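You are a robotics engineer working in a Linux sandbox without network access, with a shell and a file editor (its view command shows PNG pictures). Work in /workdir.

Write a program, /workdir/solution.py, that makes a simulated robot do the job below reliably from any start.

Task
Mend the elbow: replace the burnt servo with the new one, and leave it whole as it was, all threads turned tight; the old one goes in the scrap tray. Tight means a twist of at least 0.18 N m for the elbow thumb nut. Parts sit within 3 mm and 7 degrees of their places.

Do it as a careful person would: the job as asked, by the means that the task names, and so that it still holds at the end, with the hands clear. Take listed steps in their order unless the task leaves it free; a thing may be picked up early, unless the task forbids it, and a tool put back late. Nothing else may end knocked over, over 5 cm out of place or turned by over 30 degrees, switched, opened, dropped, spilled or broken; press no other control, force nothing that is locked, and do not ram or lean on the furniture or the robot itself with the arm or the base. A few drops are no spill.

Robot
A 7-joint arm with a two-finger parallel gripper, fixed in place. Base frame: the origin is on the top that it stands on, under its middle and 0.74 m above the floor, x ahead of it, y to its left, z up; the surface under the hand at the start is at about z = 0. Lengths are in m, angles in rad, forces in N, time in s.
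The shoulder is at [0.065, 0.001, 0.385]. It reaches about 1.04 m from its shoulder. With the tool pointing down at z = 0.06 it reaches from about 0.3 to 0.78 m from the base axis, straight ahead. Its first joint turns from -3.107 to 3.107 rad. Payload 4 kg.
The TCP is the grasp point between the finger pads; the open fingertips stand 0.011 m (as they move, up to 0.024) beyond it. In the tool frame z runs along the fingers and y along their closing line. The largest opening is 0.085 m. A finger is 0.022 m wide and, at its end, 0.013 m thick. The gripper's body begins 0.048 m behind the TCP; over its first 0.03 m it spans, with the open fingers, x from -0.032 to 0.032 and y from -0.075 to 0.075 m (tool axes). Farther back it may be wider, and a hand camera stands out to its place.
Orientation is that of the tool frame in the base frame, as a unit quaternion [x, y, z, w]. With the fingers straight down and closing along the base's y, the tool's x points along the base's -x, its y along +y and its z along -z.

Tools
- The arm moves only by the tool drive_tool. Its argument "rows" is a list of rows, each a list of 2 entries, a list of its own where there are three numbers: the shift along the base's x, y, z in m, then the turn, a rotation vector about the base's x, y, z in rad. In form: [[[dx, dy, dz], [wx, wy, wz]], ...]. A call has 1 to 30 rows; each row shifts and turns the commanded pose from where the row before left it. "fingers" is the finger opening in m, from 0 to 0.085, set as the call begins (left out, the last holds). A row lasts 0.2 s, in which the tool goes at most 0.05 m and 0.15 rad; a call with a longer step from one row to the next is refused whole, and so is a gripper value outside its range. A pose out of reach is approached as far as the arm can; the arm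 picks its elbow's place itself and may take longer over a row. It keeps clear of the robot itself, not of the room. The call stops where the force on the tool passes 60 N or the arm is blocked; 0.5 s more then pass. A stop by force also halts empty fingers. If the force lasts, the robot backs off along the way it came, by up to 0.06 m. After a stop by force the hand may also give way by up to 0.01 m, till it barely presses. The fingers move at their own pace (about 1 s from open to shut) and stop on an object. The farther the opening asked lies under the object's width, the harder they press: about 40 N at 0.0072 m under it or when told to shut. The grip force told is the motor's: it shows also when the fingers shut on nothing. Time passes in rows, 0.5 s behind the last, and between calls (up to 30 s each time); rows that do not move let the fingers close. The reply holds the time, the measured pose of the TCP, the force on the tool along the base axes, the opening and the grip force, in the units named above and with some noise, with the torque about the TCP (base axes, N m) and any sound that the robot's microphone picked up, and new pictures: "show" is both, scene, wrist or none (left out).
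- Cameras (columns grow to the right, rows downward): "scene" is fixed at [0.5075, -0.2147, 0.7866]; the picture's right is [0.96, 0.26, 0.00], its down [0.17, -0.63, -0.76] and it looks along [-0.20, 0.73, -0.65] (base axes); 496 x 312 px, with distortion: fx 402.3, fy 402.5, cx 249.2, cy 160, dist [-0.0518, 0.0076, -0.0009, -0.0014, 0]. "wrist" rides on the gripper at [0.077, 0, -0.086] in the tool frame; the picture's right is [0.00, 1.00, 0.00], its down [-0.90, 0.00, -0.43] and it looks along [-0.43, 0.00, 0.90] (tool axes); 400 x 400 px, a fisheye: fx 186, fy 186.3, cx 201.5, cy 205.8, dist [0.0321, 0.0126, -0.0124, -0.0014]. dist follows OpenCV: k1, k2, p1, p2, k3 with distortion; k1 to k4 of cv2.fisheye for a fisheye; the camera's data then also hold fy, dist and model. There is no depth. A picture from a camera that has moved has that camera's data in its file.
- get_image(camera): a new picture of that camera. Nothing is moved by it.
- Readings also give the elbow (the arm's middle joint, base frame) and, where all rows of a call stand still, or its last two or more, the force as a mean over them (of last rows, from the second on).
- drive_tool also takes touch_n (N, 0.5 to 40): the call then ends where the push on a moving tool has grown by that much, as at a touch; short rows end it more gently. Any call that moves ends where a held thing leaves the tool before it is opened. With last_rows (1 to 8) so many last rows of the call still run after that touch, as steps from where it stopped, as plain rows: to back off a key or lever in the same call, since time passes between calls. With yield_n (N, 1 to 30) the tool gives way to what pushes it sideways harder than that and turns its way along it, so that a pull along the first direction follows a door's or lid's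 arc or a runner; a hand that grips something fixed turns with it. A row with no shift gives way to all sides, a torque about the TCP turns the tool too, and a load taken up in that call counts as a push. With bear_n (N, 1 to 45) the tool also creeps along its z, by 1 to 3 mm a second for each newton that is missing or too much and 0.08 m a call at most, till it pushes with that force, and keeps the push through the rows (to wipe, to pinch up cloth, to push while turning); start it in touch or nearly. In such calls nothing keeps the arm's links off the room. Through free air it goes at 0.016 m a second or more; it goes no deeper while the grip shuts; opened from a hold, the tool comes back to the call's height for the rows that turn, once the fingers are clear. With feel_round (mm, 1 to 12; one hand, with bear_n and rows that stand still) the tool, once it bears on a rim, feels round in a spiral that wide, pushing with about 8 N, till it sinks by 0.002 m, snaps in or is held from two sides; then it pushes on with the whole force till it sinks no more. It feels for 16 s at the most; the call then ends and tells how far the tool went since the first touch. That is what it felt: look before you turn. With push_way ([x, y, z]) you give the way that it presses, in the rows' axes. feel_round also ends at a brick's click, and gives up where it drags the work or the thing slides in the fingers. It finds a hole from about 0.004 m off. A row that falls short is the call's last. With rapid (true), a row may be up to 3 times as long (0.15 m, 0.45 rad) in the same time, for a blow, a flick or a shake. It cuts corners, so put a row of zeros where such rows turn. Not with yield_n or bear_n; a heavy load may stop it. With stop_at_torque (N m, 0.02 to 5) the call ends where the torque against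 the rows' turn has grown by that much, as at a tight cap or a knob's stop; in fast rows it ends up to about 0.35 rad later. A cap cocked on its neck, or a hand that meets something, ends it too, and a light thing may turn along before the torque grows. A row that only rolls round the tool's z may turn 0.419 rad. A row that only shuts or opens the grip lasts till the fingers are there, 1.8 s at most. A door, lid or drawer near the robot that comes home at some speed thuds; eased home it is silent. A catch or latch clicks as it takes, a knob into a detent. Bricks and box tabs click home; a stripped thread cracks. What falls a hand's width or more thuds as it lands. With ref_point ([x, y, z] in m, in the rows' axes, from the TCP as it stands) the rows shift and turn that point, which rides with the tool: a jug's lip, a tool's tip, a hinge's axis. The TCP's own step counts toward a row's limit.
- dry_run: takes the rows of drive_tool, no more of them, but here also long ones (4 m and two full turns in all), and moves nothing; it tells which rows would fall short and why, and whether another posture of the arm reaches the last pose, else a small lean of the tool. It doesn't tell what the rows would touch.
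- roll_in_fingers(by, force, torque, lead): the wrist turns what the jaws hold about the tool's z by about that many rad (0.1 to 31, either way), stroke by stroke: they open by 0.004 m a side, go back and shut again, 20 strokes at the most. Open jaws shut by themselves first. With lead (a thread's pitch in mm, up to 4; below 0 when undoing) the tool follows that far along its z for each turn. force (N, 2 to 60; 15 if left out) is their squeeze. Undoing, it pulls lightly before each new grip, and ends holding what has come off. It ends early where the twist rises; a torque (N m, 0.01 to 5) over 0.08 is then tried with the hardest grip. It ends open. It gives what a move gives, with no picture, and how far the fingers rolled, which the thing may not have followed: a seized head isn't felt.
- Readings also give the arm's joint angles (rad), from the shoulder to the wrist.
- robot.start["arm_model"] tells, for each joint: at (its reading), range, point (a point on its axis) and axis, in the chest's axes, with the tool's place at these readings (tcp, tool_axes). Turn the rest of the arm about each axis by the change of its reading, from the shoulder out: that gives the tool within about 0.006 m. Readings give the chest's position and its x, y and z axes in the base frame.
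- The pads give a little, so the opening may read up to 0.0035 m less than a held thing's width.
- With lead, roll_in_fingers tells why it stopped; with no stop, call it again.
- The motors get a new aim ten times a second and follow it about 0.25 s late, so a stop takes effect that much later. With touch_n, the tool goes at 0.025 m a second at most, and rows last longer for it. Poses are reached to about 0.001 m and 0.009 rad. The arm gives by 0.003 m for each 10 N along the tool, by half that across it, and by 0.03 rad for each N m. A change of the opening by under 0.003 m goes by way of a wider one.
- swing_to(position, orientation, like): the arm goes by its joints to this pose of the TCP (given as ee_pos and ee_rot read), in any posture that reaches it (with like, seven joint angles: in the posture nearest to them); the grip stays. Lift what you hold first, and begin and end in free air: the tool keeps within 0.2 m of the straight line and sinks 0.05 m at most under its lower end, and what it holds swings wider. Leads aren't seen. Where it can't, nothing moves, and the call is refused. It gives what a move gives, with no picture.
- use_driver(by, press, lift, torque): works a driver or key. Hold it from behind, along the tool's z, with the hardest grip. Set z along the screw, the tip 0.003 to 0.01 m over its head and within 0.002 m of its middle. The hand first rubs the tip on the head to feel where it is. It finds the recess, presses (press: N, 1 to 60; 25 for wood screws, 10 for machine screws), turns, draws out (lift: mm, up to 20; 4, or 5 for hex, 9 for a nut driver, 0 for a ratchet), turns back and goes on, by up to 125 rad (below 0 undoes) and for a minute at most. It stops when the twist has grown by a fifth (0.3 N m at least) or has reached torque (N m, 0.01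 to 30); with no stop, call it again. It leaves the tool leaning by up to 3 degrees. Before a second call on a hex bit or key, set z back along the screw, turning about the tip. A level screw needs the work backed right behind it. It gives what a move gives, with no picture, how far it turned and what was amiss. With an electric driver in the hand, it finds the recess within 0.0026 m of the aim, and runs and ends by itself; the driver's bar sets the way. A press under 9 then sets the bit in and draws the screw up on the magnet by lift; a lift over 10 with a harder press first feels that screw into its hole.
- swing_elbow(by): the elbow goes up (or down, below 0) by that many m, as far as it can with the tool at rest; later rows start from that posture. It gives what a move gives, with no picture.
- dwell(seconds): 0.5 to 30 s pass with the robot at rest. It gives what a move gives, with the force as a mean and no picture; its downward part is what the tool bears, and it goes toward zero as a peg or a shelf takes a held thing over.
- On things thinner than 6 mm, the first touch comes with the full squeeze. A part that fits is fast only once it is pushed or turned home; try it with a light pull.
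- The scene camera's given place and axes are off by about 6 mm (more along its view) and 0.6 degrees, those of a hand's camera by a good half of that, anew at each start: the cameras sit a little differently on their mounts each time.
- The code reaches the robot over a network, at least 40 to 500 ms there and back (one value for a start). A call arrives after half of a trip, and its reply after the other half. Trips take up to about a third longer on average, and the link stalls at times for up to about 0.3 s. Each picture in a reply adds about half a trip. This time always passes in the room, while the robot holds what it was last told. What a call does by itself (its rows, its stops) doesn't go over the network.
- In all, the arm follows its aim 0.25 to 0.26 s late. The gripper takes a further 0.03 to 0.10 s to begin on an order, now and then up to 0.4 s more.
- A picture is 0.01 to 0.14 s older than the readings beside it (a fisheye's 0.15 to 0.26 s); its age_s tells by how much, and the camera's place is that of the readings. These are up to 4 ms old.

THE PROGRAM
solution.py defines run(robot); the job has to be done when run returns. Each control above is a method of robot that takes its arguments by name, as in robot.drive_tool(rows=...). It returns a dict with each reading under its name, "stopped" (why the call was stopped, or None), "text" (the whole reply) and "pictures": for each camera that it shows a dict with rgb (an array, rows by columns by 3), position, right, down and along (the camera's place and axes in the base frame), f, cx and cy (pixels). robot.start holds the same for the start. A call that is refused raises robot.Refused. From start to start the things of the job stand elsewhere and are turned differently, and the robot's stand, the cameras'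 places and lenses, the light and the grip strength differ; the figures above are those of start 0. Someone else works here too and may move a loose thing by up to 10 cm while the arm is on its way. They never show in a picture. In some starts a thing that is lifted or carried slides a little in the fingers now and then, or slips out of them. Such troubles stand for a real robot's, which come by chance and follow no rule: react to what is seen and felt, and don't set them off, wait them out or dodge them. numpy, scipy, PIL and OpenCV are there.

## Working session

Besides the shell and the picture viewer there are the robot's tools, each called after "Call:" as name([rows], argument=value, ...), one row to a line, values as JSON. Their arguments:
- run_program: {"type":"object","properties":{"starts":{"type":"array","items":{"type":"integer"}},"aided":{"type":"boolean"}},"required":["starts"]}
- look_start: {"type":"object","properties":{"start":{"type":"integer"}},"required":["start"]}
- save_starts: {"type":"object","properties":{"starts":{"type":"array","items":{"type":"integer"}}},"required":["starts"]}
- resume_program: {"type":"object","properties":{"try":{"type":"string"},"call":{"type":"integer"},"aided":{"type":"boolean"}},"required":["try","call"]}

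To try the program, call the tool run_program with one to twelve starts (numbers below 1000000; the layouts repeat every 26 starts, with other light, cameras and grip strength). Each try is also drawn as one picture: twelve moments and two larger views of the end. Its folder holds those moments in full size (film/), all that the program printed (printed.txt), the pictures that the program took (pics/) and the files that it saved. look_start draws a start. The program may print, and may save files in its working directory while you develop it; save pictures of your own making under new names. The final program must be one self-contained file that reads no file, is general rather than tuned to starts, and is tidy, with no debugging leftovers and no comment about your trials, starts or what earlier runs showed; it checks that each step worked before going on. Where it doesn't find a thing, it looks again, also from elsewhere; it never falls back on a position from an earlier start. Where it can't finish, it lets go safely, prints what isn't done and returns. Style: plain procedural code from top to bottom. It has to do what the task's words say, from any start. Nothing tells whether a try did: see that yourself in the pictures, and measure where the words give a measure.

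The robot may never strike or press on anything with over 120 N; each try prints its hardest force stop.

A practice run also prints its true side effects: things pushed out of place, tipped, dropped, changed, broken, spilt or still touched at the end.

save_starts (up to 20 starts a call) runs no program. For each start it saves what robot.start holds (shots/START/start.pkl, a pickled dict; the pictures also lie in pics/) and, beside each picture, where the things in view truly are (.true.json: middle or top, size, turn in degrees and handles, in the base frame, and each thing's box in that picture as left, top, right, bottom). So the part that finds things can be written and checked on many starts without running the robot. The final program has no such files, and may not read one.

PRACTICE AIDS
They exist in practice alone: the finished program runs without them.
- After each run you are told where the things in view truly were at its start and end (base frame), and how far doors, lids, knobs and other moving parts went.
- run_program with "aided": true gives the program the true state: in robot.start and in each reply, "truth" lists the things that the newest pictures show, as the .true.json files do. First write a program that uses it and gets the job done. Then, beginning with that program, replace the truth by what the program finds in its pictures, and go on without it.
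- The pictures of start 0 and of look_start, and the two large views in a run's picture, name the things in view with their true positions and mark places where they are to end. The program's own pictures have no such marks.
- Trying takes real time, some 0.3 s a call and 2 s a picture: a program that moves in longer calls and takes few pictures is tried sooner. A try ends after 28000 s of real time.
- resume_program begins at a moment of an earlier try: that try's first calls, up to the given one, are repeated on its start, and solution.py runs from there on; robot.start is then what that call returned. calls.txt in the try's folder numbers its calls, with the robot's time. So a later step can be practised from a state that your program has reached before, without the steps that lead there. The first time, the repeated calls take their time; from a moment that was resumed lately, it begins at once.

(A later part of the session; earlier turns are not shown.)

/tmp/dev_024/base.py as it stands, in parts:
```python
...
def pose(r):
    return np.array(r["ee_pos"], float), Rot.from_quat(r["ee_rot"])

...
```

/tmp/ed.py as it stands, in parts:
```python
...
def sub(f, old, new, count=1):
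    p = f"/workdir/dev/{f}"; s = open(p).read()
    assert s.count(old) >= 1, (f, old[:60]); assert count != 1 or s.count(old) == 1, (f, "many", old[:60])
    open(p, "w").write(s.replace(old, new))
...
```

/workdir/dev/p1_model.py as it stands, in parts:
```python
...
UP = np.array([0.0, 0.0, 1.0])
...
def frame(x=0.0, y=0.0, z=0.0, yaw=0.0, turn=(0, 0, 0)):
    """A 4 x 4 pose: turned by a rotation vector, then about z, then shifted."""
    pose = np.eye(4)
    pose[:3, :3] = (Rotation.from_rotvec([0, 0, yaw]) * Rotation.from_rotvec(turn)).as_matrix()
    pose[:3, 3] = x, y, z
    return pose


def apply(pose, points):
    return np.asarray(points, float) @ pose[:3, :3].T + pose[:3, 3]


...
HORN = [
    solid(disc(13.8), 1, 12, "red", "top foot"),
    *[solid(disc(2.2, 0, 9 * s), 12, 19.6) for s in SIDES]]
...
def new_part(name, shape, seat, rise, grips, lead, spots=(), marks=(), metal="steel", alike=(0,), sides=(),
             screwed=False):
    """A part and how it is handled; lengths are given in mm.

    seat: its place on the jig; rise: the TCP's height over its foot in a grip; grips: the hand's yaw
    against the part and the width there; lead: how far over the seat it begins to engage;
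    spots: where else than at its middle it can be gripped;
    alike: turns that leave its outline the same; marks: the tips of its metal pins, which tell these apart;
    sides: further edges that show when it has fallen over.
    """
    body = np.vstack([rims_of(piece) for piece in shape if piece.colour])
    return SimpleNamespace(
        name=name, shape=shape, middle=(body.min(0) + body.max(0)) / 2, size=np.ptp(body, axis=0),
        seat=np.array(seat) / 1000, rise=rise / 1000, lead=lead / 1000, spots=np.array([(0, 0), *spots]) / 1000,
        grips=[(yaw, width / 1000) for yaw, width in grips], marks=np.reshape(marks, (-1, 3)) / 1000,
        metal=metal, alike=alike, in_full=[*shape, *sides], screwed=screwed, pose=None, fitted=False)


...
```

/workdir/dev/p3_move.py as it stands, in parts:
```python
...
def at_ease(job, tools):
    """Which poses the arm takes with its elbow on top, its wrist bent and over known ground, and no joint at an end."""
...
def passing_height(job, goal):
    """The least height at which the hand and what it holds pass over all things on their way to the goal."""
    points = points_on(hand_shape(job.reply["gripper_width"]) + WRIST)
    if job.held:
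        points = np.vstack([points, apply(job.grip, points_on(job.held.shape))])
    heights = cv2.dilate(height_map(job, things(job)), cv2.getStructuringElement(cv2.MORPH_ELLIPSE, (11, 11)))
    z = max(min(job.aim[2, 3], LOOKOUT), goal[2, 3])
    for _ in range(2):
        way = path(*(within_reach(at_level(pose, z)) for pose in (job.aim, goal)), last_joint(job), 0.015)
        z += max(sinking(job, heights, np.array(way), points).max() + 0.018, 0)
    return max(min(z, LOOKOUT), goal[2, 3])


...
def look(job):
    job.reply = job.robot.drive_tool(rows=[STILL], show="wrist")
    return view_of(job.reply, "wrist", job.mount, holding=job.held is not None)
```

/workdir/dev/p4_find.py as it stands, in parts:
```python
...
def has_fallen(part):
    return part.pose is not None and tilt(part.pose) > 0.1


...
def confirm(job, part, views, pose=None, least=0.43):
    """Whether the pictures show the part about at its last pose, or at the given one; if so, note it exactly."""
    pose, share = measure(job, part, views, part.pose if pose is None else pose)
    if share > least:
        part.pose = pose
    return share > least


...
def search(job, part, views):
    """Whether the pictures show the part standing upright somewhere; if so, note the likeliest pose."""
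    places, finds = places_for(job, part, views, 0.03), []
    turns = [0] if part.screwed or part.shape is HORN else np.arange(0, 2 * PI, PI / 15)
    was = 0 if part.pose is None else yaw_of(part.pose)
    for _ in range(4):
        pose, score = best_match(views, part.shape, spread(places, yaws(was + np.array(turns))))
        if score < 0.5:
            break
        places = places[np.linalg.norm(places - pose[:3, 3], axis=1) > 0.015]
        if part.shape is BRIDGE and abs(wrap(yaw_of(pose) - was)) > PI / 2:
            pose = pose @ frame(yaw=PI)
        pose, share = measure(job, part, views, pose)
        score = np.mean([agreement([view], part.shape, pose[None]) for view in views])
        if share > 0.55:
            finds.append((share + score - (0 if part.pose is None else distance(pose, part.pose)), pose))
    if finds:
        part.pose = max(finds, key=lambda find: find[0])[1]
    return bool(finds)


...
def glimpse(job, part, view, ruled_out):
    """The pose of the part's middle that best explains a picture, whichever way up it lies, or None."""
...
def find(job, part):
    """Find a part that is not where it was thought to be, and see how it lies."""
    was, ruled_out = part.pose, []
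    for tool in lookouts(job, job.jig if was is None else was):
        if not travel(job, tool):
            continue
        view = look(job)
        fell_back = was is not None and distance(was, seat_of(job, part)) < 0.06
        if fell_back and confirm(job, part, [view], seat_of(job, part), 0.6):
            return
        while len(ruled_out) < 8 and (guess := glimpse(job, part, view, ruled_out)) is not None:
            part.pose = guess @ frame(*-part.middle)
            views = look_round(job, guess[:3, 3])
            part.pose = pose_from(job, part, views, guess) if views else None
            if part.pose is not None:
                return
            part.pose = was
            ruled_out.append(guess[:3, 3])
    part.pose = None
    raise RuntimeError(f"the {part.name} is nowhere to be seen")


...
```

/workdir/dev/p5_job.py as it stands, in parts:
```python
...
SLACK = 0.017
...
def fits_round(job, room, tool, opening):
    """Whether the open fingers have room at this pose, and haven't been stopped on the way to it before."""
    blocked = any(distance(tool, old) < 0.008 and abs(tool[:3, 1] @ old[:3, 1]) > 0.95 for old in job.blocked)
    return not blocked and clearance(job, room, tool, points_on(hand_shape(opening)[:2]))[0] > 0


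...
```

```bash
cd /workdir; cat dev/p5_job.py
```

```text
# ---------------------------------------------------------------- choosing grips and places

SLACK = 0.017
TRIES = 12
LEANS = np.array([frame(turn=(roll, 0, 0)) @ pointing_down(pitch=pitch)
                  for roll, pitch in grid(np.linspace(-0.7, 0.7, 15), np.linspace(-1.2, 1.2, 25))])
NUDGES = [(0, 0), (0.0012, 0), (-0.0012, 0), (0, 0.0012), (0, -0.0012)]


def seat_tool(job, part, grip):
    """The tool's pose that puts a part, held so, on its seat; a nut may be turned any way."""
    turns = np.arange(0, 2 * PI, PI / 12) if part.screwed else [0]
    return min((seat_of(job, part) @ frame(yaw=yaw) @ inverse(grip) for yaw in turns), key=lambda t: abs(twist(t)))


def suits_seat(job, part, grip, width, room):
    """Whether the hand, holding the part so, can bring it to its seat and open there."""
    tool = seat_tool(job, part, grip)
    return (abs(twist(tool)) < MOST_TWIST and tool[2, 2] < -0.99
            and clearance(job, room, tool, points_on(hand_shape(width + SLACK / 2)))[0] > 0)


def fits_round(job, room, tool, opening):
    """Whether the open fingers have room at this pose, and haven't been stopped on the way to it before."""
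    blocked = any(distance(tool, old) < 0.008 and abs(tool[:3, 1] @ old[:3, 1]) > 0.95 for old in job.blocked)
    return not blocked and clearance(job, room, tool, points_on(hand_shape(opening)[:2]))[0] > 0


def upright_grips(job, part):
    """The ways to grip a part where it stands: a cost, its pose in the tool frame, its width, the opening."""
    room, options = room_among(job, things(job, but=part)), []
    for (yaw, width), spot, pitch, slack in product(part.grips, part.spots, (0, -0.3, 0.3), (SLACK, SLACK / 2)):
        height = part.rise - PAD + 0.011 * abs(pitch)
        tool = within_reach(part.pose @ pointing_down(*spot, height, yaw, pitch) @ frame(z=-PAD))
        grip = inverse(tool) @ part.pose
        gap = clearance(job, room, tool, points_on(hand_shape(width + slack)))[0]
        cost = 30 * max(0.02 - gap, 0) + 2 * abs(pitch) + 4 * abs(grip[1, 2]) + 15 * np.hypot(*spot)
        cost += 0.1 * abs(twist(tool)) + 0.1 * abs(twist(seat_tool(job, part, grip))) + 0.4 * (slack < SLACK)
        cost += 0 if suits_seat(job, part, grip, width, room) else 1
        if abs(twist(tool)) < MOST_TWIST and gap > -0.015 and fits_round(job, room, tool, width + slack):
            options.append((cost, grip, width, width + slack))
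    return options


def best_lean(part, grip, hand):
    """The lean of the tool that sets a part, held so, down as nearly upright as the bench leaves the hand room for."""
    ups = LEANS[:, 2, :3].T
    drop = np.min(apply(grip, points_on(part.shape)) @ ups, 0) - np.min(hand @ ups, 0)
    cost = tilt(LEANS @ grip) + 0.45 * (PI - tilt(LEANS)) ** 2 + 30 * np.maximum(drop, 0) + 9 * (drop > 0.01)
    return LEANS[np.argmin(cost)], cost.min()


def fallen_grips(job, part):
    """The ways to grip a part that has fallen over; those that let the hand turn it farthest up cost least."""
    room, body, options = room_among(job, things(job, but=part)), part.shape[0], []
    skin = np.vstack([at_height(piece.outline, z) for piece in part.shape if piece.colour
                      for z in np.linspace(piece.z0, piece.z1, 9)])
    floor = apply(part.pose, points_on(part.shape))[:, 2].min()
    ways = [part.pose[:3, :3] @ way for way in (UP, -UP, *(frame(yaw=yaw)[:3, 1] for yaw, _ in part.grips))]
    for way, spot in product([way for way in ways if abs(way[2]) < 0.72], part.spots):
        upright = pointing_down(*apply(part.pose, [*spot, (body.z0 + body.z1) / 2]), np.arctan2(-way[0], way[1]))
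        x, y, _ = apply(inverse(upright) @ part.pose, skin).T
        width = 2 * np.max(abs(y[abs(x) < 0.015]))
        fingers, hand = points_on(hand_shape(width)[:2]), points_on(hand_shape(width + SLACK) + WRIST)
        for pitch, lift in product(np.linspace(-1, 1, 11), (0, 0.006, 0.012)):
            tool = upright @ frame(turn=(0, pitch, 0)) @ frame(z=-PAD)
            tool = raised(tool, lift + max(floor + 0.003 - apply(tool, np.vstack([fingers, hand]))[:, 2].min(), 0))
            grip = inverse(tool) @ part.pose
            x, y, z = apply(grip, skin).T
            between = y[(abs(x) < 0.009) & (z < finger_reach(width) - 0.002)]
            gap = clearance(job, room, tool, hand)[0]
            if (len(between) > 5 and np.ptp(between) > width - 0.005 and gap > 0 and at_ease(job, tool[None])[0]
                    and fits_round(job, room, tool, width + SLACK)):
                cost = best_lean(part, grip, hand)[1] + 0.45 * pitch ** 2 + 0.3 * abs(way[2]) + 0.05 * abs(twist(tool))
                cost += 20 * max(0.01 - gap, 0) + 2 * np.hypot(*spot) + 10 * lift + 40 * (width - np.ptp(between))
                options.append((cost, grip, np.ptp(between), width + SLACK))
    return options


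def free_spot(job, posture, extra):
    """A pose on the bare bench where the held part can be set down in a posture, with room for some extra points.

    It lies close by, with room all round, and the way to it leads over the jig as little as may be.
    """
    part, here = job.held, job.aim @ job.grip
    known, new_servo = things(job), job.parts[-1]
    if part is not new_servo and on_bench(job, new_servo):
        known.append(([solid(disc(45), 0, 44)], new_servo.pose))
    room = room_among(job, known)
    hand = apply(inverse(job.grip), points_on(hand_shape(job.width + SLACK) + WRIST))
    points = np.vstack([points_on(part.shape), hand, extra])
    places = grid(np.arange(-0.45, 0.45, 0.015), np.arange(-0.3, 0.3, 0.01), [0])
    first = yaw_of(job.aim) - yaw_of(job.jig @ posture @ inverse(job.grip))
    spots = job.jig @ spread(places, yaws(first + np.arange(8) * PI / 4) @ posture)
    tools = spots @ inverse(job.grip)
    usable = (radius(tools) > 0.29) & at_ease(job, tools)
    spots, tools = spots[usable], tools[usable]
    lowest = points[apply(posture, points)[:, 2] < 0.016]
    margin = job.margin[cells_of(job, apply_each(spots, lowest[::3]))[:2]].min(1)
    spots, tools, margin = spots[margin > 0.01], tools[margin > 0.01], margin[margin > 0.01]
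    gap = np.concatenate([clearance(job, room, some, points) for some in np.array_split(spots, 10)])
    ways = spots[:, :3, 3] - here[:3, 3]
    over_jig = sum(depth_in(JIG[0], apply(inverse(job.jig), here[:3, 3] + share * ways)) > -0.01
                   for share in np.linspace(0, 1, 20)) / 20
    spins = abs(twist(tools) - last_joint(job))
    cost = np.linalg.norm(ways[:, :2], axis=1) * (1 + 2 * over_jig) + 0.1 * spins
    cost += 20 * np.maximum(0.03 - gap, 0) + 3 * np.maximum(0.35 - radius(tools), 0)
    cost += 8 * np.maximum(0.045 - margin, 0) + np.maximum(0.15 - margin, 0)
    for k in np.argsort(cost)[:200:10]:
        if gap[k] > 0.004 and can_reach(job, tools[k]):
            return spots[k]
    raise RuntimeError(f"there is no room on the bench for the {part.name}")


# ---------------------------------------------------------------- handling parts

def fit_in_hand(job, view, grip, leeway):
    pose, share, _ = fit([view], job.held.shape, view.tool @ grip, leeway, axes=view.tool @ frame(z=PAD))
    return inverse(view.tool) @ (by_pins(view, pose) if job.held.shape is HORN else pose), share


def watch(job):
    """Measure how the held part lies in the fingers. False if it has slid, or is gone."""
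    if not holds(job):
        return False
    view, before = look(job), job.grip
    sag = 0.04 if len(job.held.shape[0].outline) > 100 else 0.008
    job.grip, share = fit_in_hand(job, view, before, [0.0003, 0.001, 0.002, 0.015, sag, 0.05])
    slides = [frame(*shift) for shift in grid([-0.007, 0, 0.007], [0], [-0.009, -0.003, 0.003, 0.009])]
    slides += [frame(z=0.02, turn=(0, pitch, 0)) @ frame(z=-0.02) for pitch in (-0.4, -0.25, -0.1, 0.1, 0.25, 0.4)]
    slid, best = max((fit_in_hand(job, view, slide @ before, [0.003, 0.001, 0.003, 0.015, 0.06, 0.05])
                      for slide in slides), key=lambda result: result[1])
    if best > share + 0.15:
        job.grip = slid
    return max(share, best) > 0.45 and distance(job.grip, before) < 0.003 and angle(job.grip, before) < 0.1


def let_go(job):
    """Open the fingers and draw the hand back from the part."""
    part, job.held = job.held, None
    part.pose = tool_pose(job.reply) @ job.grip
    set_fingers(job, job.width + SLACK)
    move(job, job.aim @ frame(z=-0.05), step=0.012)


def note_loss(job):
    """The held part has left the fingers: find where it has come to rest."""
    part, job.held = job.held, None
    part.pose = tool_pose(job.reply) @ job.grip
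    rise(job, max(job.aim[2, 3], 0.16))
    set_fingers(job, 0.07)
    find(job, part)


def roll(job, **how):
    take_reply(job, job.robot.roll_in_fingers(**how))
    return job.reply["text"]


def unscrew(job):
    """Turn the nut between the fingers off its stud; False if it isn't held in the end."""
    return any("come off" in roll(job, by=-31, force=25, torque=0.6, lead=-1) for _ in range(5))


def tighten(job):
    """Run the nut down its stud and give it a last firm turn; False if the twist never rises."""
    if not any("rose to the torque" in roll(job, by=31, force=15, torque=0.25, lead=1) for _ in range(4)):
        return False
    roll(job, by=1, force=15, torque=0.33, lead=1)
    return True


def way_out(job, part):
    """The level shift that brings a part farthest into the open."""
    room, body = room_among(job, things(job, but=part)), points_on(part.shape) + 0.002 * UP
    ways = np.array([[frame(*length * way) @ part.pose for length in (0.01, 0.02, 0.035)] for way in NORMALS])
    margins = np.minimum(job.margin[cells_of(job, ways[..., :3, 3])[:2]] - 0.02, radius(ways) - 0.3)
    gaps = np.minimum(clearance(job, room, ways, body).reshape(margins.shape), margins)
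    return ways[np.argmax(gaps.sum(1)), -1] @ inverse(part.pose)


def drag(job, part, shift):
    """Press on a part with the shut fingers and slide it over the bench."""
    room, hand, tip = room_among(job, things(job, but=part)), points_on(hand_shape(0)), finger_reach(0)
    body, presses = apply(part.pose, np.vstack([rims_of(piece) for piece in part.shape])), []
    for spot, yaw in product(part.spots[np.hypot(*part.spots.T) < 0.03], ANGLES):
        place = apply(part.pose, [*spot, part.shape[0].z1 / 2])[:2]
        top = body[np.linalg.norm(body[:, :2] - place, axis=1) < 0.024, 2].max()
        tool = within_reach(pointing_down(*place, top + tip, yaw), (0, 0, tip))
        gap = clearance(job, room, [tool, shift @ tool], hand).min()
        if abs(twist(tool)) < MOST_TWIST and gap > 0:
            presses.append((max(0.01 - gap, 0) + 0.1 * np.hypot(*spot) + top + 0.001 * abs(twist(tool)), tool))
    presses.sort(key=lambda press: press[0])
    tool = next((tool for _, tool in presses if can_reach(job, tool)), None)
    set_fingers(job, 0)
    if tool is None or on_seat(job, part, part.lead) or not travel(job, raised(tool, 0.015)):
        raise RuntimeError(f"the {part.name} is out of the hand's reach")
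    move(job, raised(tool, -0.008), step=0.002, touch_n=3)
    move(job, shift @ job.aim, step=0.002, bear_n=6)
    move(job, raised(job.aim, 0.06), step=0.02)
    set_fingers(job, 0.06)
    part.pose = shift @ part.pose
    relocate(job, part)


def close_in(job, part):
    """Bring the open fingers round the part, looking at it on the way. False if they don't get there."""
    options = (fallen_grips if has_fallen(part) else upright_grips)(job, part)
    options = sorted(options, key=lambda option: option[0])[:40]
    option = next((option for option in options if can_reach(job, part.pose @ inverse(option[1]))), None)
    if option is None:
        drag(job, part, way_out(job, part))
        return False
    _, job.grip, job.width, opening = option
    set_fingers(job, opening)
    views = []
    for height in (0.06, 0):
        was, tool = part.pose, raised(part.pose @ inverse(job.grip), height)
        if height:
            arrived = travel(job, tool)
        else:
            arrived = move(job, tool, step=0.004, touch_n=4) or distance(job.aim, tool) < 0.003
        views.append(look(job))
        seen = confirm(job, part, views[-1:]) or height > 0 and not has_fallen(part) and search(job, part, views)
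        unmoved = seen and distance(was, part.pose) < (0.015 if height else 0.004) and angle(was, part.pose) < 0.3
        if not (arrived and unmoved):
            if unmoved and not on_seat(job, part, part.lead):
                job.blocked.append(raised(tool, -height))
            rise(job, tool[2, 3] + 0.06)
            if not seen:
                find(job, part)
            return False
    return confirm(job, part, views)


def grasp(job, part):
    """Grip the part, unscrewing it if need be; stand it up instead if it has fallen over. True if it is held."""
    if part.pose is None:
        find(job, part)
    if not close_in(job, part):
        return False
    job.grip, part.fitted = inverse(tool_pose(job.reply)) @ part.pose, False
    threaded = part.screwed and on_seat(job, part, part.lead)
    if threaded and not unscrew(job):
        rise(job, job.aim[2, 3] + 0.06)
        return False
    set_fingers(job, 0)
    job.held = part
    if not holds(job):
        let_go(job)
        return False
    if has_fallen(part):
        put_down(job)
        return False
    leeway = [0.0003, 0.0015, 0.003 if threaded else 0.001, 0.02, 0.01, 0.08]
    job.grip, _ = fit_in_hand(job, look(job), job.grip, leeway)
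    return True


def landing(job):
    """The posture in which the held part can be set on the bench, and the turn by which it then drops upright."""
    if not leans(job.grip):
        return np.eye(4), np.eye(4)
    body, hand = points_on(job.held.shape), points_on(hand_shape(job.width + SLACK) + WRIST)
    posture = best_lean(job.held, job.grip, hand)[0] @ job.grip
    posture[:3, 3] = 0
    posture[2, 3] = -apply(posture, np.vstack([body, apply(inverse(job.grip), hand)]))[:, 2].min()
    foot, axis = min(apply(posture, body), key=lambda point: point[2]), np.cross(posture[:3, 2], UP)
    drop = turned_about(foot, axis / max(np.linalg.norm(axis), 1e-6) * tilt(posture))
    return posture, inverse(posture) @ drop @ posture


def put_down(job):
    """Set the held part on the bare bench, as nearly upright as the hand can turn it, and see how it stands."""
    part, (yaw, width), upright = job.held, job.held.grips[0], not leans(job.grip)
    posture, drop = landing(job)
    tool = inverse(job.grip) if part.screwed and upright else pointing_down(z=part.rise, yaw=yaw)
    needs = apply(drop, np.vstack([points_on(part.shape), apply(tool, points_on(hand_shape(width + SLACK)[:-1]))]))
    for _ in range(TRIES):
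        if not holds(job):
            return note_loss(job)
        spot = free_spot(job, posture, needs)
        if travel(job, raised(spot @ inverse(job.grip), 0.025)):
            if upright:
                watch(job)
            tool = spot @ inverse(job.grip)
            if holds(job):
                move(job, raised(tool, -0.012), step=0.002, touch_n=2.5)
            if holds(job) and job.aim[2, 3] < tool[2, 3] + 0.012:
                let_go(job)
                part.pose = spot @ drop
                return relocate(job, part) if upright else find(job, part)
        if holds(job):
            job.unknown[footprint(job, apply(spot, points_on(part.shape)))] = 0.1
    raise RuntimeError(f"the {part.name} can't be set down")


def insert(job):
    """Lower the held part onto its seat. False if it has slid in the fingers or doesn't go in."""
    part = job.held
    rest = 0.0078 if part.screwed else 0.002
    if not (suits_seat(job, part, job.grip, job.width, room_among(job, things(job)))
            and travel(job, raised(seat_tool(job, part, job.grip), part.lead + 0.012))):
        return False
    for nudge in NUDGES:
        if not watch(job):
            return False
        tool = seat_tool(job, part, job.grip) @ frame(*nudge)
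        for height in (0.007, 0.003):
            move(job, raised(tool, part.lead + height), step=0.003, touch_n=4)
        lowest = job.aim[2, 3]
        for force in (4, 8):
            move(job, raised(tool, -0.005), step=0.001, touch_n=force)
            lowest = min(lowest, job.aim[2, 3])
        if not holds(job):
            return False
        if lowest < tool[2, 3] + rest:
            return True
        move(job, raised(job.aim, tool[2, 3] + part.lead + 0.012 - job.aim[2, 3]), step=0.003, touch_n=15)
    return False


# ---------------------------------------------------------------- the steps of the job

def take_off(job, part):
    """Take a part off the jig and leave it on the bench."""
    for _ in range(TRIES):
        if not on_bench(job, part) and grasp(job, part):
            put_down(job)
        if on_bench(job, part):
            return
    raise RuntimeError(f"the {part.name} doesn't come off")


def in_tray(job, part):
    if part.pose is None or job.tray is None:
        return False
    return np.all(np.abs(apply(inverse(job.tray), middle_of(part))) < [0.06, 0.045, 0.035])


def tray_tool(job):
    """The tool's pose that sets the held part in the middle of the tray, the fingers along its long side."""
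    tools = [job.tray @ frame(z=0.004, yaw=yaw) @ inverse(job.grip) for yaw in np.arange(4) * PI / 2]
    tools = [tool for tool in tools if abs(tool[:3, 1] @ job.tray[:3, 0]) > 0.7]
    return within_reach(min(tools, key=lambda tool: abs(twist(tool))), job.grip[:3, 3])


def lay_in_tray(job):
    """Set the held part down in the tray, after seeing from close by that the tray still stands there."""
    part = job.held
    for _ in range(TRIES):
        was = job.tray
        arrived = travel(job, raised(tray_tool(job), 0.07))
        if not holds(job):
            return note_loss(job)
        view = look(job)
        paint(view.clear, view, apply(view.tool @ job.grip, points_on(part.shape)), 0)
        if not sight_tray(job, [view]):
            find_tray(job)
        elif arrived and distance(was, job.tray) < 0.02:
            tool = tray_tool(job)
            move(job, raised(tool, 0.05))
            move(job, raised(tool, -0.015), step=0.003, touch_n=2.5)
            if job.aim[2, 3] < tool[2, 3] + 0.02:
                let_go(job)
                views = [look(job)]
                return sight_tray(job, views) and (confirm(job, part, views) or search(job, part, views))
    raise RuntimeError("the scrap tray can't be reached")


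def scrap(job, part):
    """Take the burnt servo out and leave it in the tray."""
    for _ in range(TRIES):
        if not in_tray(job, part) and grasp(job, part):
            lay_in_tray(job)
        if in_tray(job, part):
            return
    raise RuntimeError(f"the {part.name} doesn't get into the tray")


def fit_on_seat(job):
    """Set the held part on its seat, turn it tight if it is a nut, and see that it sits well."""
    part = job.held
    if not insert(job):
        return put_down(job)
    tight = not part.screwed or tighten(job)
    let_go(job)
    views = [look(job)]
    if not (confirm(job, part, views, seat_of(job, part)) or confirm(job, part, views)):
        find(job, part)
    part.fitted = tight and on_seat(job, part, 0.002)


def put_on(job, part):
    """Take a part from the bench and fit it."""
    for _ in range(TRIES):
        if not part.fitted and grasp(job, part):
            fit_on_seat(job)
        if part.fitted:
            return
    raise RuntimeError(f"the {part.name} doesn't go onto its seat")


def check_tray(job, part):
    """See that the burnt servo still lies in the tray, and put it back if not."""
    find_tray(job)
    if not confirm(job, part, [look(job)]):
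        find(job, part)
    scrap(job, part)


def strip(job, parts):
    """Take the parts off in turn. One that falls out of sight or reach is fetched when the others are off."""
    for part in parts:
        try:
            take_off(job, part)
        except RuntimeError:
            if job.held or on_seat(job, part, part.lead):
                raise
    for part in parts:
        take_off(job, part)


def mend(job):
    """Do what is still to be done of the job."""
    *nuts, bridge, forearm, horn, burnt_servo, new_servo = job.parts
    if not all(part.fitted for part in (*nuts, new_servo)):
        strip(job, [*nuts, bridge, forearm, horn])
    scrap(job, burnt_servo)
    for part in (new_servo, horn, forearm, bridge, *nuts):
        put_on(job, part)
    check_tray(job, burnt_servo)


def stand_back(job):
    """Leave the hand open and empty, well over the bench."""
    if job.held and holds(job):
        try:
            put_down(job)
        except (RuntimeError, job.robot.Refused):
            if job.held:
                move(job, at_level(job.aim, 0), step=0.004, touch_n=3)
    if job.held:
        let_go(job)
    rise(job, 0.25)


def report(job, trouble):
    *upper, burnt_servo, new_servo = job.parts
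    undone = [] if in_tray(job, burnt_servo) else ["put the burnt servo in the scrap tray"]
    undone += [f"fit the {part.name}" for part in (new_servo, *upper[::-1]) if not part.fitted]
    print(f"Stopped, as {trouble}. Not done: {'; '.join(undone) or 'the last look into the tray'}.")


def run(robot):
    job = SimpleNamespace(robot=robot, parts=new_parts(), mount=np.zeros(6), jig=None, tray=None, held=None, blocked=[])
    take_reply(job, robot.start)
    try:
        survey(job)
        try:
            mend(job)
        except (RuntimeError, robot.Refused) as trouble:
            print(f"Going over it once more, as {trouble}.")
            stand_back(job)
            mend(job)
        print("Done: the new servo is in, both nuts are tight, and the burnt servo is in the tray.")
    except (RuntimeError, robot.Refused) as trouble:
        report(job, trouble)
    stand_back(job)
```

```bash
cd /workdir; cat dev/wrap.py; echo ------; cat dev/extra.py; echo ------; cat dev/evalinsp.py; echo -----; cat dev/ed.py; nproc; ls runs | tail -20
```

```text
# ================================================================ dev wrapper
import pickle as _pk, time as _tm, traceback as _tb
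np.set_printoptions(suppress=True, linewidth=250)
_L = SimpleNamespace(f=None, n=0, depth=0, job=None, truth={}, pics=0)
def _log(*a):
    print("  " * _L.depth + " ".join(str(x) for x in a), file=_L.f, flush=True)
def _rel(T):
    if T is None: return None
    if _L.job is not None and _L.job.jig is not None: T = inverse(_L.job.jig) @ T
    return "(%.1f %.1f %.1f y%.1f t%.1f)" % (*(T[:3, 3] * 1000), np.degrees(yaw_of(T)), np.degrees(np.arccos(min(1, abs(T[2, 2])))))
class _Proxy:
    def __init__(s, r): s.r, s.start, s.Refused = r, r.start, r.Refused
    def __getattr__(s, name):
        def call(**k):
            r = getattr(s.r, name)(**k); _L.n += 1
            if name == "dry_run":
                if "fall short" in r["text"]: _log("#%d dry" % _L.n, r["text"][:200].replace("\n", " "))
                return r
            skip = ("t:", "ee_", "contact_f", "wrist_t", "gripper_w", "grip_f", "joint a", "elbow:", "chest", "joints allow", "stopped", "stops so", "truth")
            ex = " | ".join(l for l in r["text"].split("\n") if not l.startswith(skip))
            o = {a: (round(b, 4) if isinstance(b, float) else b) for a, b in k.items() if a != "rows"}
            _log("#%d t%.0f" % (_L.n, r["t"]), name[:5], len(k.get("rows", [])), o or "", _rel(tool_pose(r)), "F", r["contact_force"], "w%.1f" % (r["gripper_width"] * 1000), "q7 %.2f el %.2f" % (r["joint angles"][6], r["elbow"][2]), "STOP " + r["stopped"][:70] if r["stopped"] else "", ex[:260] if "show" not in k else "")
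            if r.get("pictures"):
                j = _L.job
                _pk.dump({**r, "_state": dict(mount=j.mount, jig=j.jig, tray=j.tray, held=j.held and j.held.name, grip=getattr(j, "grip", None), width=getattr(j, "width", None), poses={p.name: p.pose for p in j.parts})}, open("c%03d.pkl" % _L.n, "wb"))
                _L.truth = r.get("truth", [])
            return r
        return call
def _true(part):
    key = "nut" if part.screwed else part.name
    c = [t for t in _L.truth if key in t["name"] and "centre" in t]
    if not c: return ""
    off = {"horn": (0, 0, -.01), "forearm": (-.015, 0, -.012), "bridge": (0, 0, -.005), "nut": (0, 0, -.0075)}.get(key, (0, 0, -.022))
    ref = part.pose if part.pose is not None and part is not _L.job.held else tool_pose(_L.job.reply)
    t = min(c, key=lambda t: np.linalg.norm(np.array(t["centre"]) - ref[:3, 3]))
    return "TRUE " + _rel(frame(*t["centre"], np.radians(t["yaw"])) @ frame(*off) if t["tilt"] < 4 else frame(*t["centre"])) + " tilt %d" % t["tilt"]
def _trace(name, enter=True):
    fn = globals()[name]
    def g(job, *a, **k):
        _L.job = job
        part = a[0] if a and hasattr(a[0], "name") else job.held
        if enter: _log(">", name, part.name if part else ""); _L.depth += 1
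        t0 = _tm.process_time(); _L.shares = []
        try: res = fn(job, *a, **k)
        except RuntimeError as e: _log("< RuntimeError", e); raise
        finally: _L.depth -= enter
        if name in ("confirm", "search", "find"): _log("<", name, part.name, res, _rel(part.pose), _true(part), "shares", _L.shares)
        elif name in ("watch", "grasp") and hasattr(job, "grip"): _log("<", name, res, "grip", np.round(job.grip[:3, 3] * 1000, 1), np.round(np.degrees(job.grip[:2, 2]), 1), _rel(tool_pose(job.reply) @ job.grip), _true(part) if name == "watch" else "", "shares", _L.shares[:1], max(_L.shares[1:] or [0]))
        elif name == "pose_from": _log("<", name, part.name, _rel(res), "tilt %.0f" % np.degrees(tilt(res)) if res is not None else "", _true(part), [np.round([*r[:3], r[3] * 1000, np.degrees(tilt(r[4]))], 2).tolist() for r in sorted(job.debug, key=lambda r: -r[0])[:1]], "guess", np.round(a[2][:3], 4).tolist())
        elif name == "glimpse": _log("<", name, part.name, _rel(res))
        elif name == "free_spot": _log("<", name, part.name, _rel(res))
        elif name == "calibrate": _log("<", name, res, _L.shares, np.round(job.mount * 1000, 1), np.round(job.jig[:3, 3] * 1000, 1), np.round(np.degrees(yaw_of(job.jig)), 1))
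        elif name == "sight_tray": _log("<", name, res, _rel(job.tray), _L.shares)
        elif name == "insert": _log("<", name, res, _rel(tool_pose(job.reply) @ job.grip))
        elif name == "survey": _pk.dump({k: v for k, v in vars(job).items() if k != "robot"}, open("survey.pkl", "wb"))
        return res
    globals()[name] = g
for _n in ("survey", "take_off", "scrap", "put_on", "grasp", "put_down", "insert", "find", "find_tray", "note_loss", "lay_in_tray", "check_tray", "drag", "look_round", "stand_back"): _trace(_n)
for _n in ("confirm", "search", "watch", "free_spot", "calibrate", "sight_tray", "pose_from", "glimpse"): _trace(_n, False)
_fit = fit
def fit(*a, **k):
    r = _fit(*a, **k); _L.shares = getattr(_L, "shares", []) + [round(float(r[1]), 2)]; return r
_run = run
def run(robot):
    _L.f = open("log.txt", "w")
    try: _run(_Proxy(robot))
    except Exception: _log(_tb.format_exc()); print(_tb.format_exc()[-700:])
    print("calls", _L.n, "cpu %.0f" % _tm.process_time())
------
# practice only: let go of each part once in mid air, to exercise finding and standing up
def run(robot):
    job = SimpleNamespace(robot=robot, parts=new_parts(), mount=np.zeros(6), jig=None, tray=None, held=None, blocked=[])
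    take_reply(job, robot.start)
    survey(job)
    *nuts, bridge, forearm, horn, burnt_servo, new_servo = job.parts
    rng = np.random.default_rng(int(abs(job.jig[0, 3]) * 1e7))
    def drop(part, where):
        _log("DROP", part.name)
        if not any(grasp(job, part) for _ in range(4)): return
        tool = frame(*where[:3, 3]) @ frame(*-(job.aim @ job.grip)[:3, 3]) @ job.aim
        tool = turned_about(tool[:3, 3], np.r_[rng.normal(0, 0.25, 2), rng.normal(0, 0.2)]) @ tool
        pts = np.vstack([points_on(hand_shape(0.085)), apply(job.grip, points_on(part.shape))])
        tool = raised(tool, max(sinking(job, cv2.dilate(height_map(job, things(job)), np.ones((7, 7))), tool[None], pts)[0] + 0.015, 0))
        travel(job, tool); set_fingers(job, job.width + 0.012); note_loss(job)
    def go(part, where, then):
        try:
            drop(part, where); then(job, part); _log("RECOVERED", part.name)
        except RuntimeError as e:
            _log("FAILED", e); stand_back(job); return False
        return True
    def near(x=0.05, y=0.09): return job.jig @ frame(rng.uniform(-x, x), rng.uniform(-y, y), rng.uniform(0.06, 0.11))
    for part in (*nuts, bridge, forearm, horn):
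        if not go(part, near() if part is not forearm else job.jig @ frame(0.04) @ inverse(job.jig) @ near(), take_off) and part.pose is not None and cells_of(job, part.pose[:3, 3])[2] > 0.02: return
    go(burnt_servo, near(0.02, 0.02), scrap)
    go(new_servo, near(0.03, 0.03), put_on)
    stand_back(job)
------
"""evalinsp.py PREFIX [indices]: redo the logged inspections offline"""
exec(open('dev/all.py').read()); exec(open('dev/insp.py').read()); exec(open('dev/photos.py').read())
from multiprocessing import Pool
cv2.setNumThreads(1)
if sys.argv[1] == "024":
    I = [(run, name, cs[1:], frame(*np.array(t['centre']) + [0.004, -0.003, 0.003], 1.0), "") for run, name, cs, t in photo_sets()]
else: I = inspections(sys.argv[1])
def one(k):
    run, name, cs, g, s = I[k]
    if not cs: return "", None
    job = job_at(run, cs[0])[0]; part = next(p for p in job.parts if p.name == name); views = [job_at(run, c)[2] for c in cs]
    t0 = time.time(); pose = pose_from(job, part, views, g); dt = time.time() - t0
    R = sorted(job.debug, key=lambda r: -r[0]); p = R[0][4]; likelihood(job, part, views, p)
    rival = next((r for r in R if p[:3, 2] @ r[4][:3, 2] < 0.8), R[-1])
    box = {"nut": (0,0,.0075), "servo": (0,0,.022), "horn": (0,0,.01), "forearm": (.015,0,.012), "bridge": (0,0,.005)}[name.split()[-1]]
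    t = truth_near(run, cs, name, g[:3, 3]); there = t is not None and np.linalg.norm(g[:2, 3] - t['centre'][:2]) < 0.03
    e = np.linalg.norm(apply(p, box) - t['centre']) * 1000 if there else -1; tl = np.degrees(tilt(p))
    dtl = abs(tl - t['tilt']) if there else 0
    if there and name == "bridge": dtl = min(dtl, abs(180 - tl - t['tilt']))
    good = (pose is not None) == there and (not there or e < 4 and dtl < 9)
    line = "%d %s %s %s %s tilt %.0f/%s err %.1f score %.2f rival %.2f | share %.2f col %.2f afloat %.1f sunk %.1f %.0fs" % (k, "  " if good else "!!", run[-3:], name, "found" if pose is not None else "none", tl, t['tilt'] if there else "-", e, R[0][0], rival[0], *job.last, dt)
    half = 90 if name in ('bridge', 'forearm') else 40
    return line, [overlay(v, [(part.in_full, p)], apply(p, part.middle), half, 240) for v in (views * 3)[:3]]
ks = [int(a) for a in sys.argv[2:]] or range(len(I))
with Pool(2) as pool: out = pool.map(one, ks)
open("/tmp/evalinsp.txt", "w").write("\n".join(l for l, _ in out) + "\n")
for l, _ in out:
    if "!!" in l or len(sys.argv) > 2: print(l)
sc = lambda w: sorted(float(l.split("score ")[1].split()[0]) for l, _ in out if l and ("/- " in l) == w)
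print("there", sc(False)[:8], "not there", sc(True)[-8:], len(out))
if len(sys.argv) > 2: sheet([im for _, ims in out for im in ims], 6)
-----
import re
def sub(f, old, new, count=1):
    p = f"/workdir/dev/{f}"; s = open(p).read()
    assert s.count(old) >= 1, (f, old[:60]); assert count != 1 or s.count(old) == 1, (f, "many", old[:60])
    open(p, "w").write(s.replace(old, new))
def func(f, name, new):
    """replace a top-level def"""
    p = f"/workdir/dev/{f}"; s = open(p).read()
    m = re.search(rf"^def {name}\(.*?(?=\n\n\n|\n*\Z)", s, re.S | re.M); assert m, name
    s = s[:m.start()] + new.strip("\n") + s[m.end():]
    open(p, "w").write(re.sub(r"\n{4,}", "\n\n\n", s))
2
023_start133
023_start134
023_start136
023_start139
023_start140
023_start142
023_start144
023_start145
023_start147
023_start148
024_start150
024_start151
024_start153
024_start155
025_start156
025_start158
025_start159
025_start161
025_start162
025_start164
```

```bash
cd /workdir; cat dev/all.py; cat dev/odd.py; cat dev/drops.py
```

```text
import glob as _g
for _f in sorted(_g.glob('/workdir/dev/p[0-9]_*.py')) + ['/workdir/dev/tools.py']: exec(compile(open(_f).read(), _f, 'exec'))
"""odd.py RUNPREFIX : unusual events in the logs"""
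import sys, re, glob
for d in sorted(glob.glob(f"/workdir/runs/{sys.argv[1]}*")):
    L = open(d + "/log.txt").read().split("\n"); print("=====", d.split("/")[-1]); step = ""; last = ""; shown = None; n = 0
    for l in L:
        s = l.strip()
        if l.startswith("> "): step = s; 
        if s.startswith("#"): last = s.split()[0]
        if s.startswith("> insert"): n = 0
        if s.startswith("< watch") : n += 1
        odd = (" False" in s and s.startswith("<")) or s.startswith(("> find", "> note_loss", "Traceback", "< find")) or "Error" in s or (s.startswith("> put_down") and "put_on" in step)
        odd |= s.startswith("< search") and "survey" not in step and "scrap" not in step
        odd |= "STOP" in s and not any(k in s for k in ("force on the tool changed", "come off", "rose to the torque"))
        odd |= bool(re.search("sound|thud|crack|click|heard", s))
        odd |= s.startswith("< insert True") and n > 1
        odd |= "STOP" in s and "'touch_n': 15" in s
        if s.startswith("#") and " F [" in s:
            F = [float(x) for x in s.split(" F [")[1].split("]")[0].split(",")]
            odd |= max(map(abs, F)) > 12
        if odd:
            if shown != step: print(step); shown = step
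            print("   ", last if not s.startswith("#") else "", s[:int(sys.argv[2]) if len(sys.argv) > 2 else 210])
"""drops.py RUNPREFIX [width]: the story of each loss"""
import sys, re, glob
W = int(sys.argv[2]) if len(sys.argv) > 2 else 200
for d in sorted(glob.glob(f"/workdir/runs/{sys.argv[1]}*")):
    print("=====", d.split("/")[-1]); last = ""; prev = ""; press = False
    for l in open(d + "/log.txt"):
        s = l.strip()
        if s.startswith("#"): last = s.split()[0]
        show = s.startswith(("DROP", "FAILED", "< pose_from", "> drag", "Traceback")) or "RuntimeError" in s and s != prev or s.startswith("< confirm") and "False" in s and not prev.startswith("#%s" % 0) and len(sys.argv) > 3
        show |= "STOP" in s and not any(k in s for k in ("force on the tool changed", "come off", "rose to the torque")) or "hardest press" in s and not press or "out of reach" in s and "swing" not in s
        press |= "hardest press" in s; prev = s
        if show: print(" ", "" if s.startswith("#") else last, re.sub(r" guess.*| t\d+\.\d(?=\))|\.\d(?=[ )])", "", s)[:W])
```

```bash
cd /workdir; cat > /tmp/e1.py <<'EOF'
exec(open('/workdir/dev/ed.py').read())
sub("p4_find.py", """        while len(ruled_out) < 8 and (guess := glimpse(job, part, view, ruled_out)) is not None:
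            part.pose""", """        for _ in range(2):
            guess = glimpse(job, part, view, ruled_out)
            if guess is None:
                break
            part.pose""")
sub("p4_find.py", """    views = [look(job)]
    if not (confirm(job, part, views) or search(job, part, views)):
        find(job, part)""", """    views = [look(job)]
    if has_fallen(part) or not (confirm(job, part, views) or search(job, part, views)):
        find(job, part)""")
sub("p1_model.py", "screwed=screwed, pose=None, fitted=False)", "screwed=screwed, round=len(shape[0].corners) == 1,\n        pose=None, fitted=False)")
sub("p5_job.py", """    ways = [part.pose[:3, :3] @ way for way in (UP, -UP, *(frame(yaw=yaw)[:3, 1] for yaw, _ in part.grips))]
""", """    uphill = np.arctan2(part.pose[2, 1], part.pose[2, 0]) if part.round else 0
    ways = apply(frame(*-part.pose[:3, 3]) @ part.pose, [UP, -UP, *(frame(yaw=uphill + yaw)[:3, 1] for yaw, _ in part.grips)])
""")
sub("p5_job.py", """    ways = apply(frame(*-part.pose[:3, 3]) @ part.pose, [UP, -UP, *(frame(yaw=uphill + yaw)[:3, 1] for yaw, _ in part.grips)])
""", """    ways = [part.pose[:3, :3] @ way for way in (UP, -UP, *(frame(yaw=uphill + yaw)[:3, 1] for yaw, _ in part.grips))]
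""")
sub("p5_job.py", """            if (len(between) > 5 and np.ptp(between) > width - 0.005 and gap > 0 and at_ease(job, tool[None])[0]
                    and fits_round(job, room, tool, width + SLACK)):""", """            if (len(between) > 5 and np.ptp(between) > width - 0.005 and gap > -0.012 and at_ease(job, tool[None])[0]
                    and fits_round(job, room, tool, width + SLACK)):""")
sub("p5_job.py", "cost += 20 * max(0.01 - gap, 0) + 2 * np.hypot(*spot)", "cost += 20 * max(0.01 - gap, 0) + (gap < 0) + 2 * np.hypot(*spot)")
sub("p5_job.py", """ + 2 * np.hypot(*spot) + 10 * lift + 40 * (width - np.ptp(between))
""", """ + 2 * np.hypot(*spot) + 10 * lift
                cost += 40 * (width - np.ptp(between))
""")
sub("p5_job.py", "if part.screwed or part.shape is HORN else" if False else "XXXX", "") if False else None
sub("p4_find.py", "turns = [0] if part.screwed or part.shape is HORN else", "turns = [0] if part.round else")
EOF
python3 /tmp/e1.py; OMP_NUM_THREADS=1 python3 dev/evalinsp.py 025 1 2 14 32; for r in 021 023; do for d in runs/${r}_*; do echo "$d $(grep -c note_loss $d/log.txt) $(head -c 150 $d/printed.txt | head -1)"; done; done
```

```text
1 !! 156 back nut found tilt 175/- err -1.0 score 1.43 rival 1.24 | share 0.80 col 0.41 afloat -12.0 sunk 0.9 8s
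2 !! 156 back nut found tilt 93/- err -1.0 score 1.25 rival 0.81 | share 0.71 col 0.55 afloat -124.0 sunk 0.0 7s
14 !! 156 horn found tilt 165/147 err 3.3 score 1.52 rival 1.23 | share 0.69 col 0.96 afloat -126.1 sunk 1.1 9s
32 !! 161 bridge found tilt 17/30 err 0.9 score 1.40 rival 0.97 | share 0.78 col 0.50 afloat -50.6 sunk 0.6 7s
there [1.4, 1.52] not there [1.25, 1.43] 4
runs/021_start105 2 Done: the new servo is in, both nuts are tight, and the burnt servo is in the tray.
runs/021_start107 0 Stopped, as the new servo is nowhere to be seen. Not done: fit the new servo; fit the horn; fit the forearm; fit the bridge; fit the front nut; fit th
runs/021_start108 0 Done: the new servo is in, both nuts are tight, and the burnt servo is in the tray.
runs/021_start111 0 Done: the new servo is in, both nuts are tight, and the burnt servo is in the tray.
runs/021_start113 0 Done: the new servo is in, both nuts are tight, and the burnt servo is in the tray.
runs/021_start114 0 Done: the new servo is in, both nuts are tight, and the burnt servo is in the tray.
runs/021_start116 0 Done: the new servo is in, both nuts are tight, and the burnt servo is in the tray.
runs/021_start123 2 Done: the new servo is in, both nuts are tight, and the burnt servo is in the tray.
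runs/021_start124 0 Done: the new servo is in, both nuts are tight, and the burnt servo is in the tray.
runs/021_start126 0 Done: the new servo is in, both nuts are tight, and the burnt servo is in the tray.
runs/021_start127 0 Done: the new servo is in, both nuts are tight, and the burnt servo is in the tray.
runs/021_start129 1 Stopped, as the bridge doesn't go onto its seat. Not done: fit the bridge; fit the front nut; fit the back nut; check the scrap tray.
runs/023_start130 0 Going over it once more, as the new servo is out of the hand's reach.
runs/023_start131 0 Done: the new servo is in, both nuts are tight, and the burnt servo is in the tray.
runs/023_start133 1 Going over it once more, as the forearm doesn't go onto its seat.
runs/023_start134 0 Done: the new servo is in, both nuts are tight, and the burnt servo is in the tray.
runs/023_start136 0 Done: the new servo is in, both nuts are tight, and the burnt servo is in the tray.
runs/023_start139 0 Done: the new servo is in, both nuts are tight, and the burnt servo is in the tray.
runs/023_start140 1 Going over it once more, as the new servo doesn't go onto its seat.
runs/023_start142 0 Done: the new servo is in, both nuts are tight, and the burnt servo is in the tray.
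runs/023_start144 1 Going over it once more, as the new servo is nowhere to be seen.
runs/023_start145 0 Done: the new servo is in, both nuts are tight, and the burnt servo is in the tray.
runs/023_start147 0 Done: the new servo is in, both nuts are tight, and the burnt servo is in the tray.
runs/023_start148 0 Done: the new servo is in, both nuts are tight, and the burnt servo is in the tray.
```

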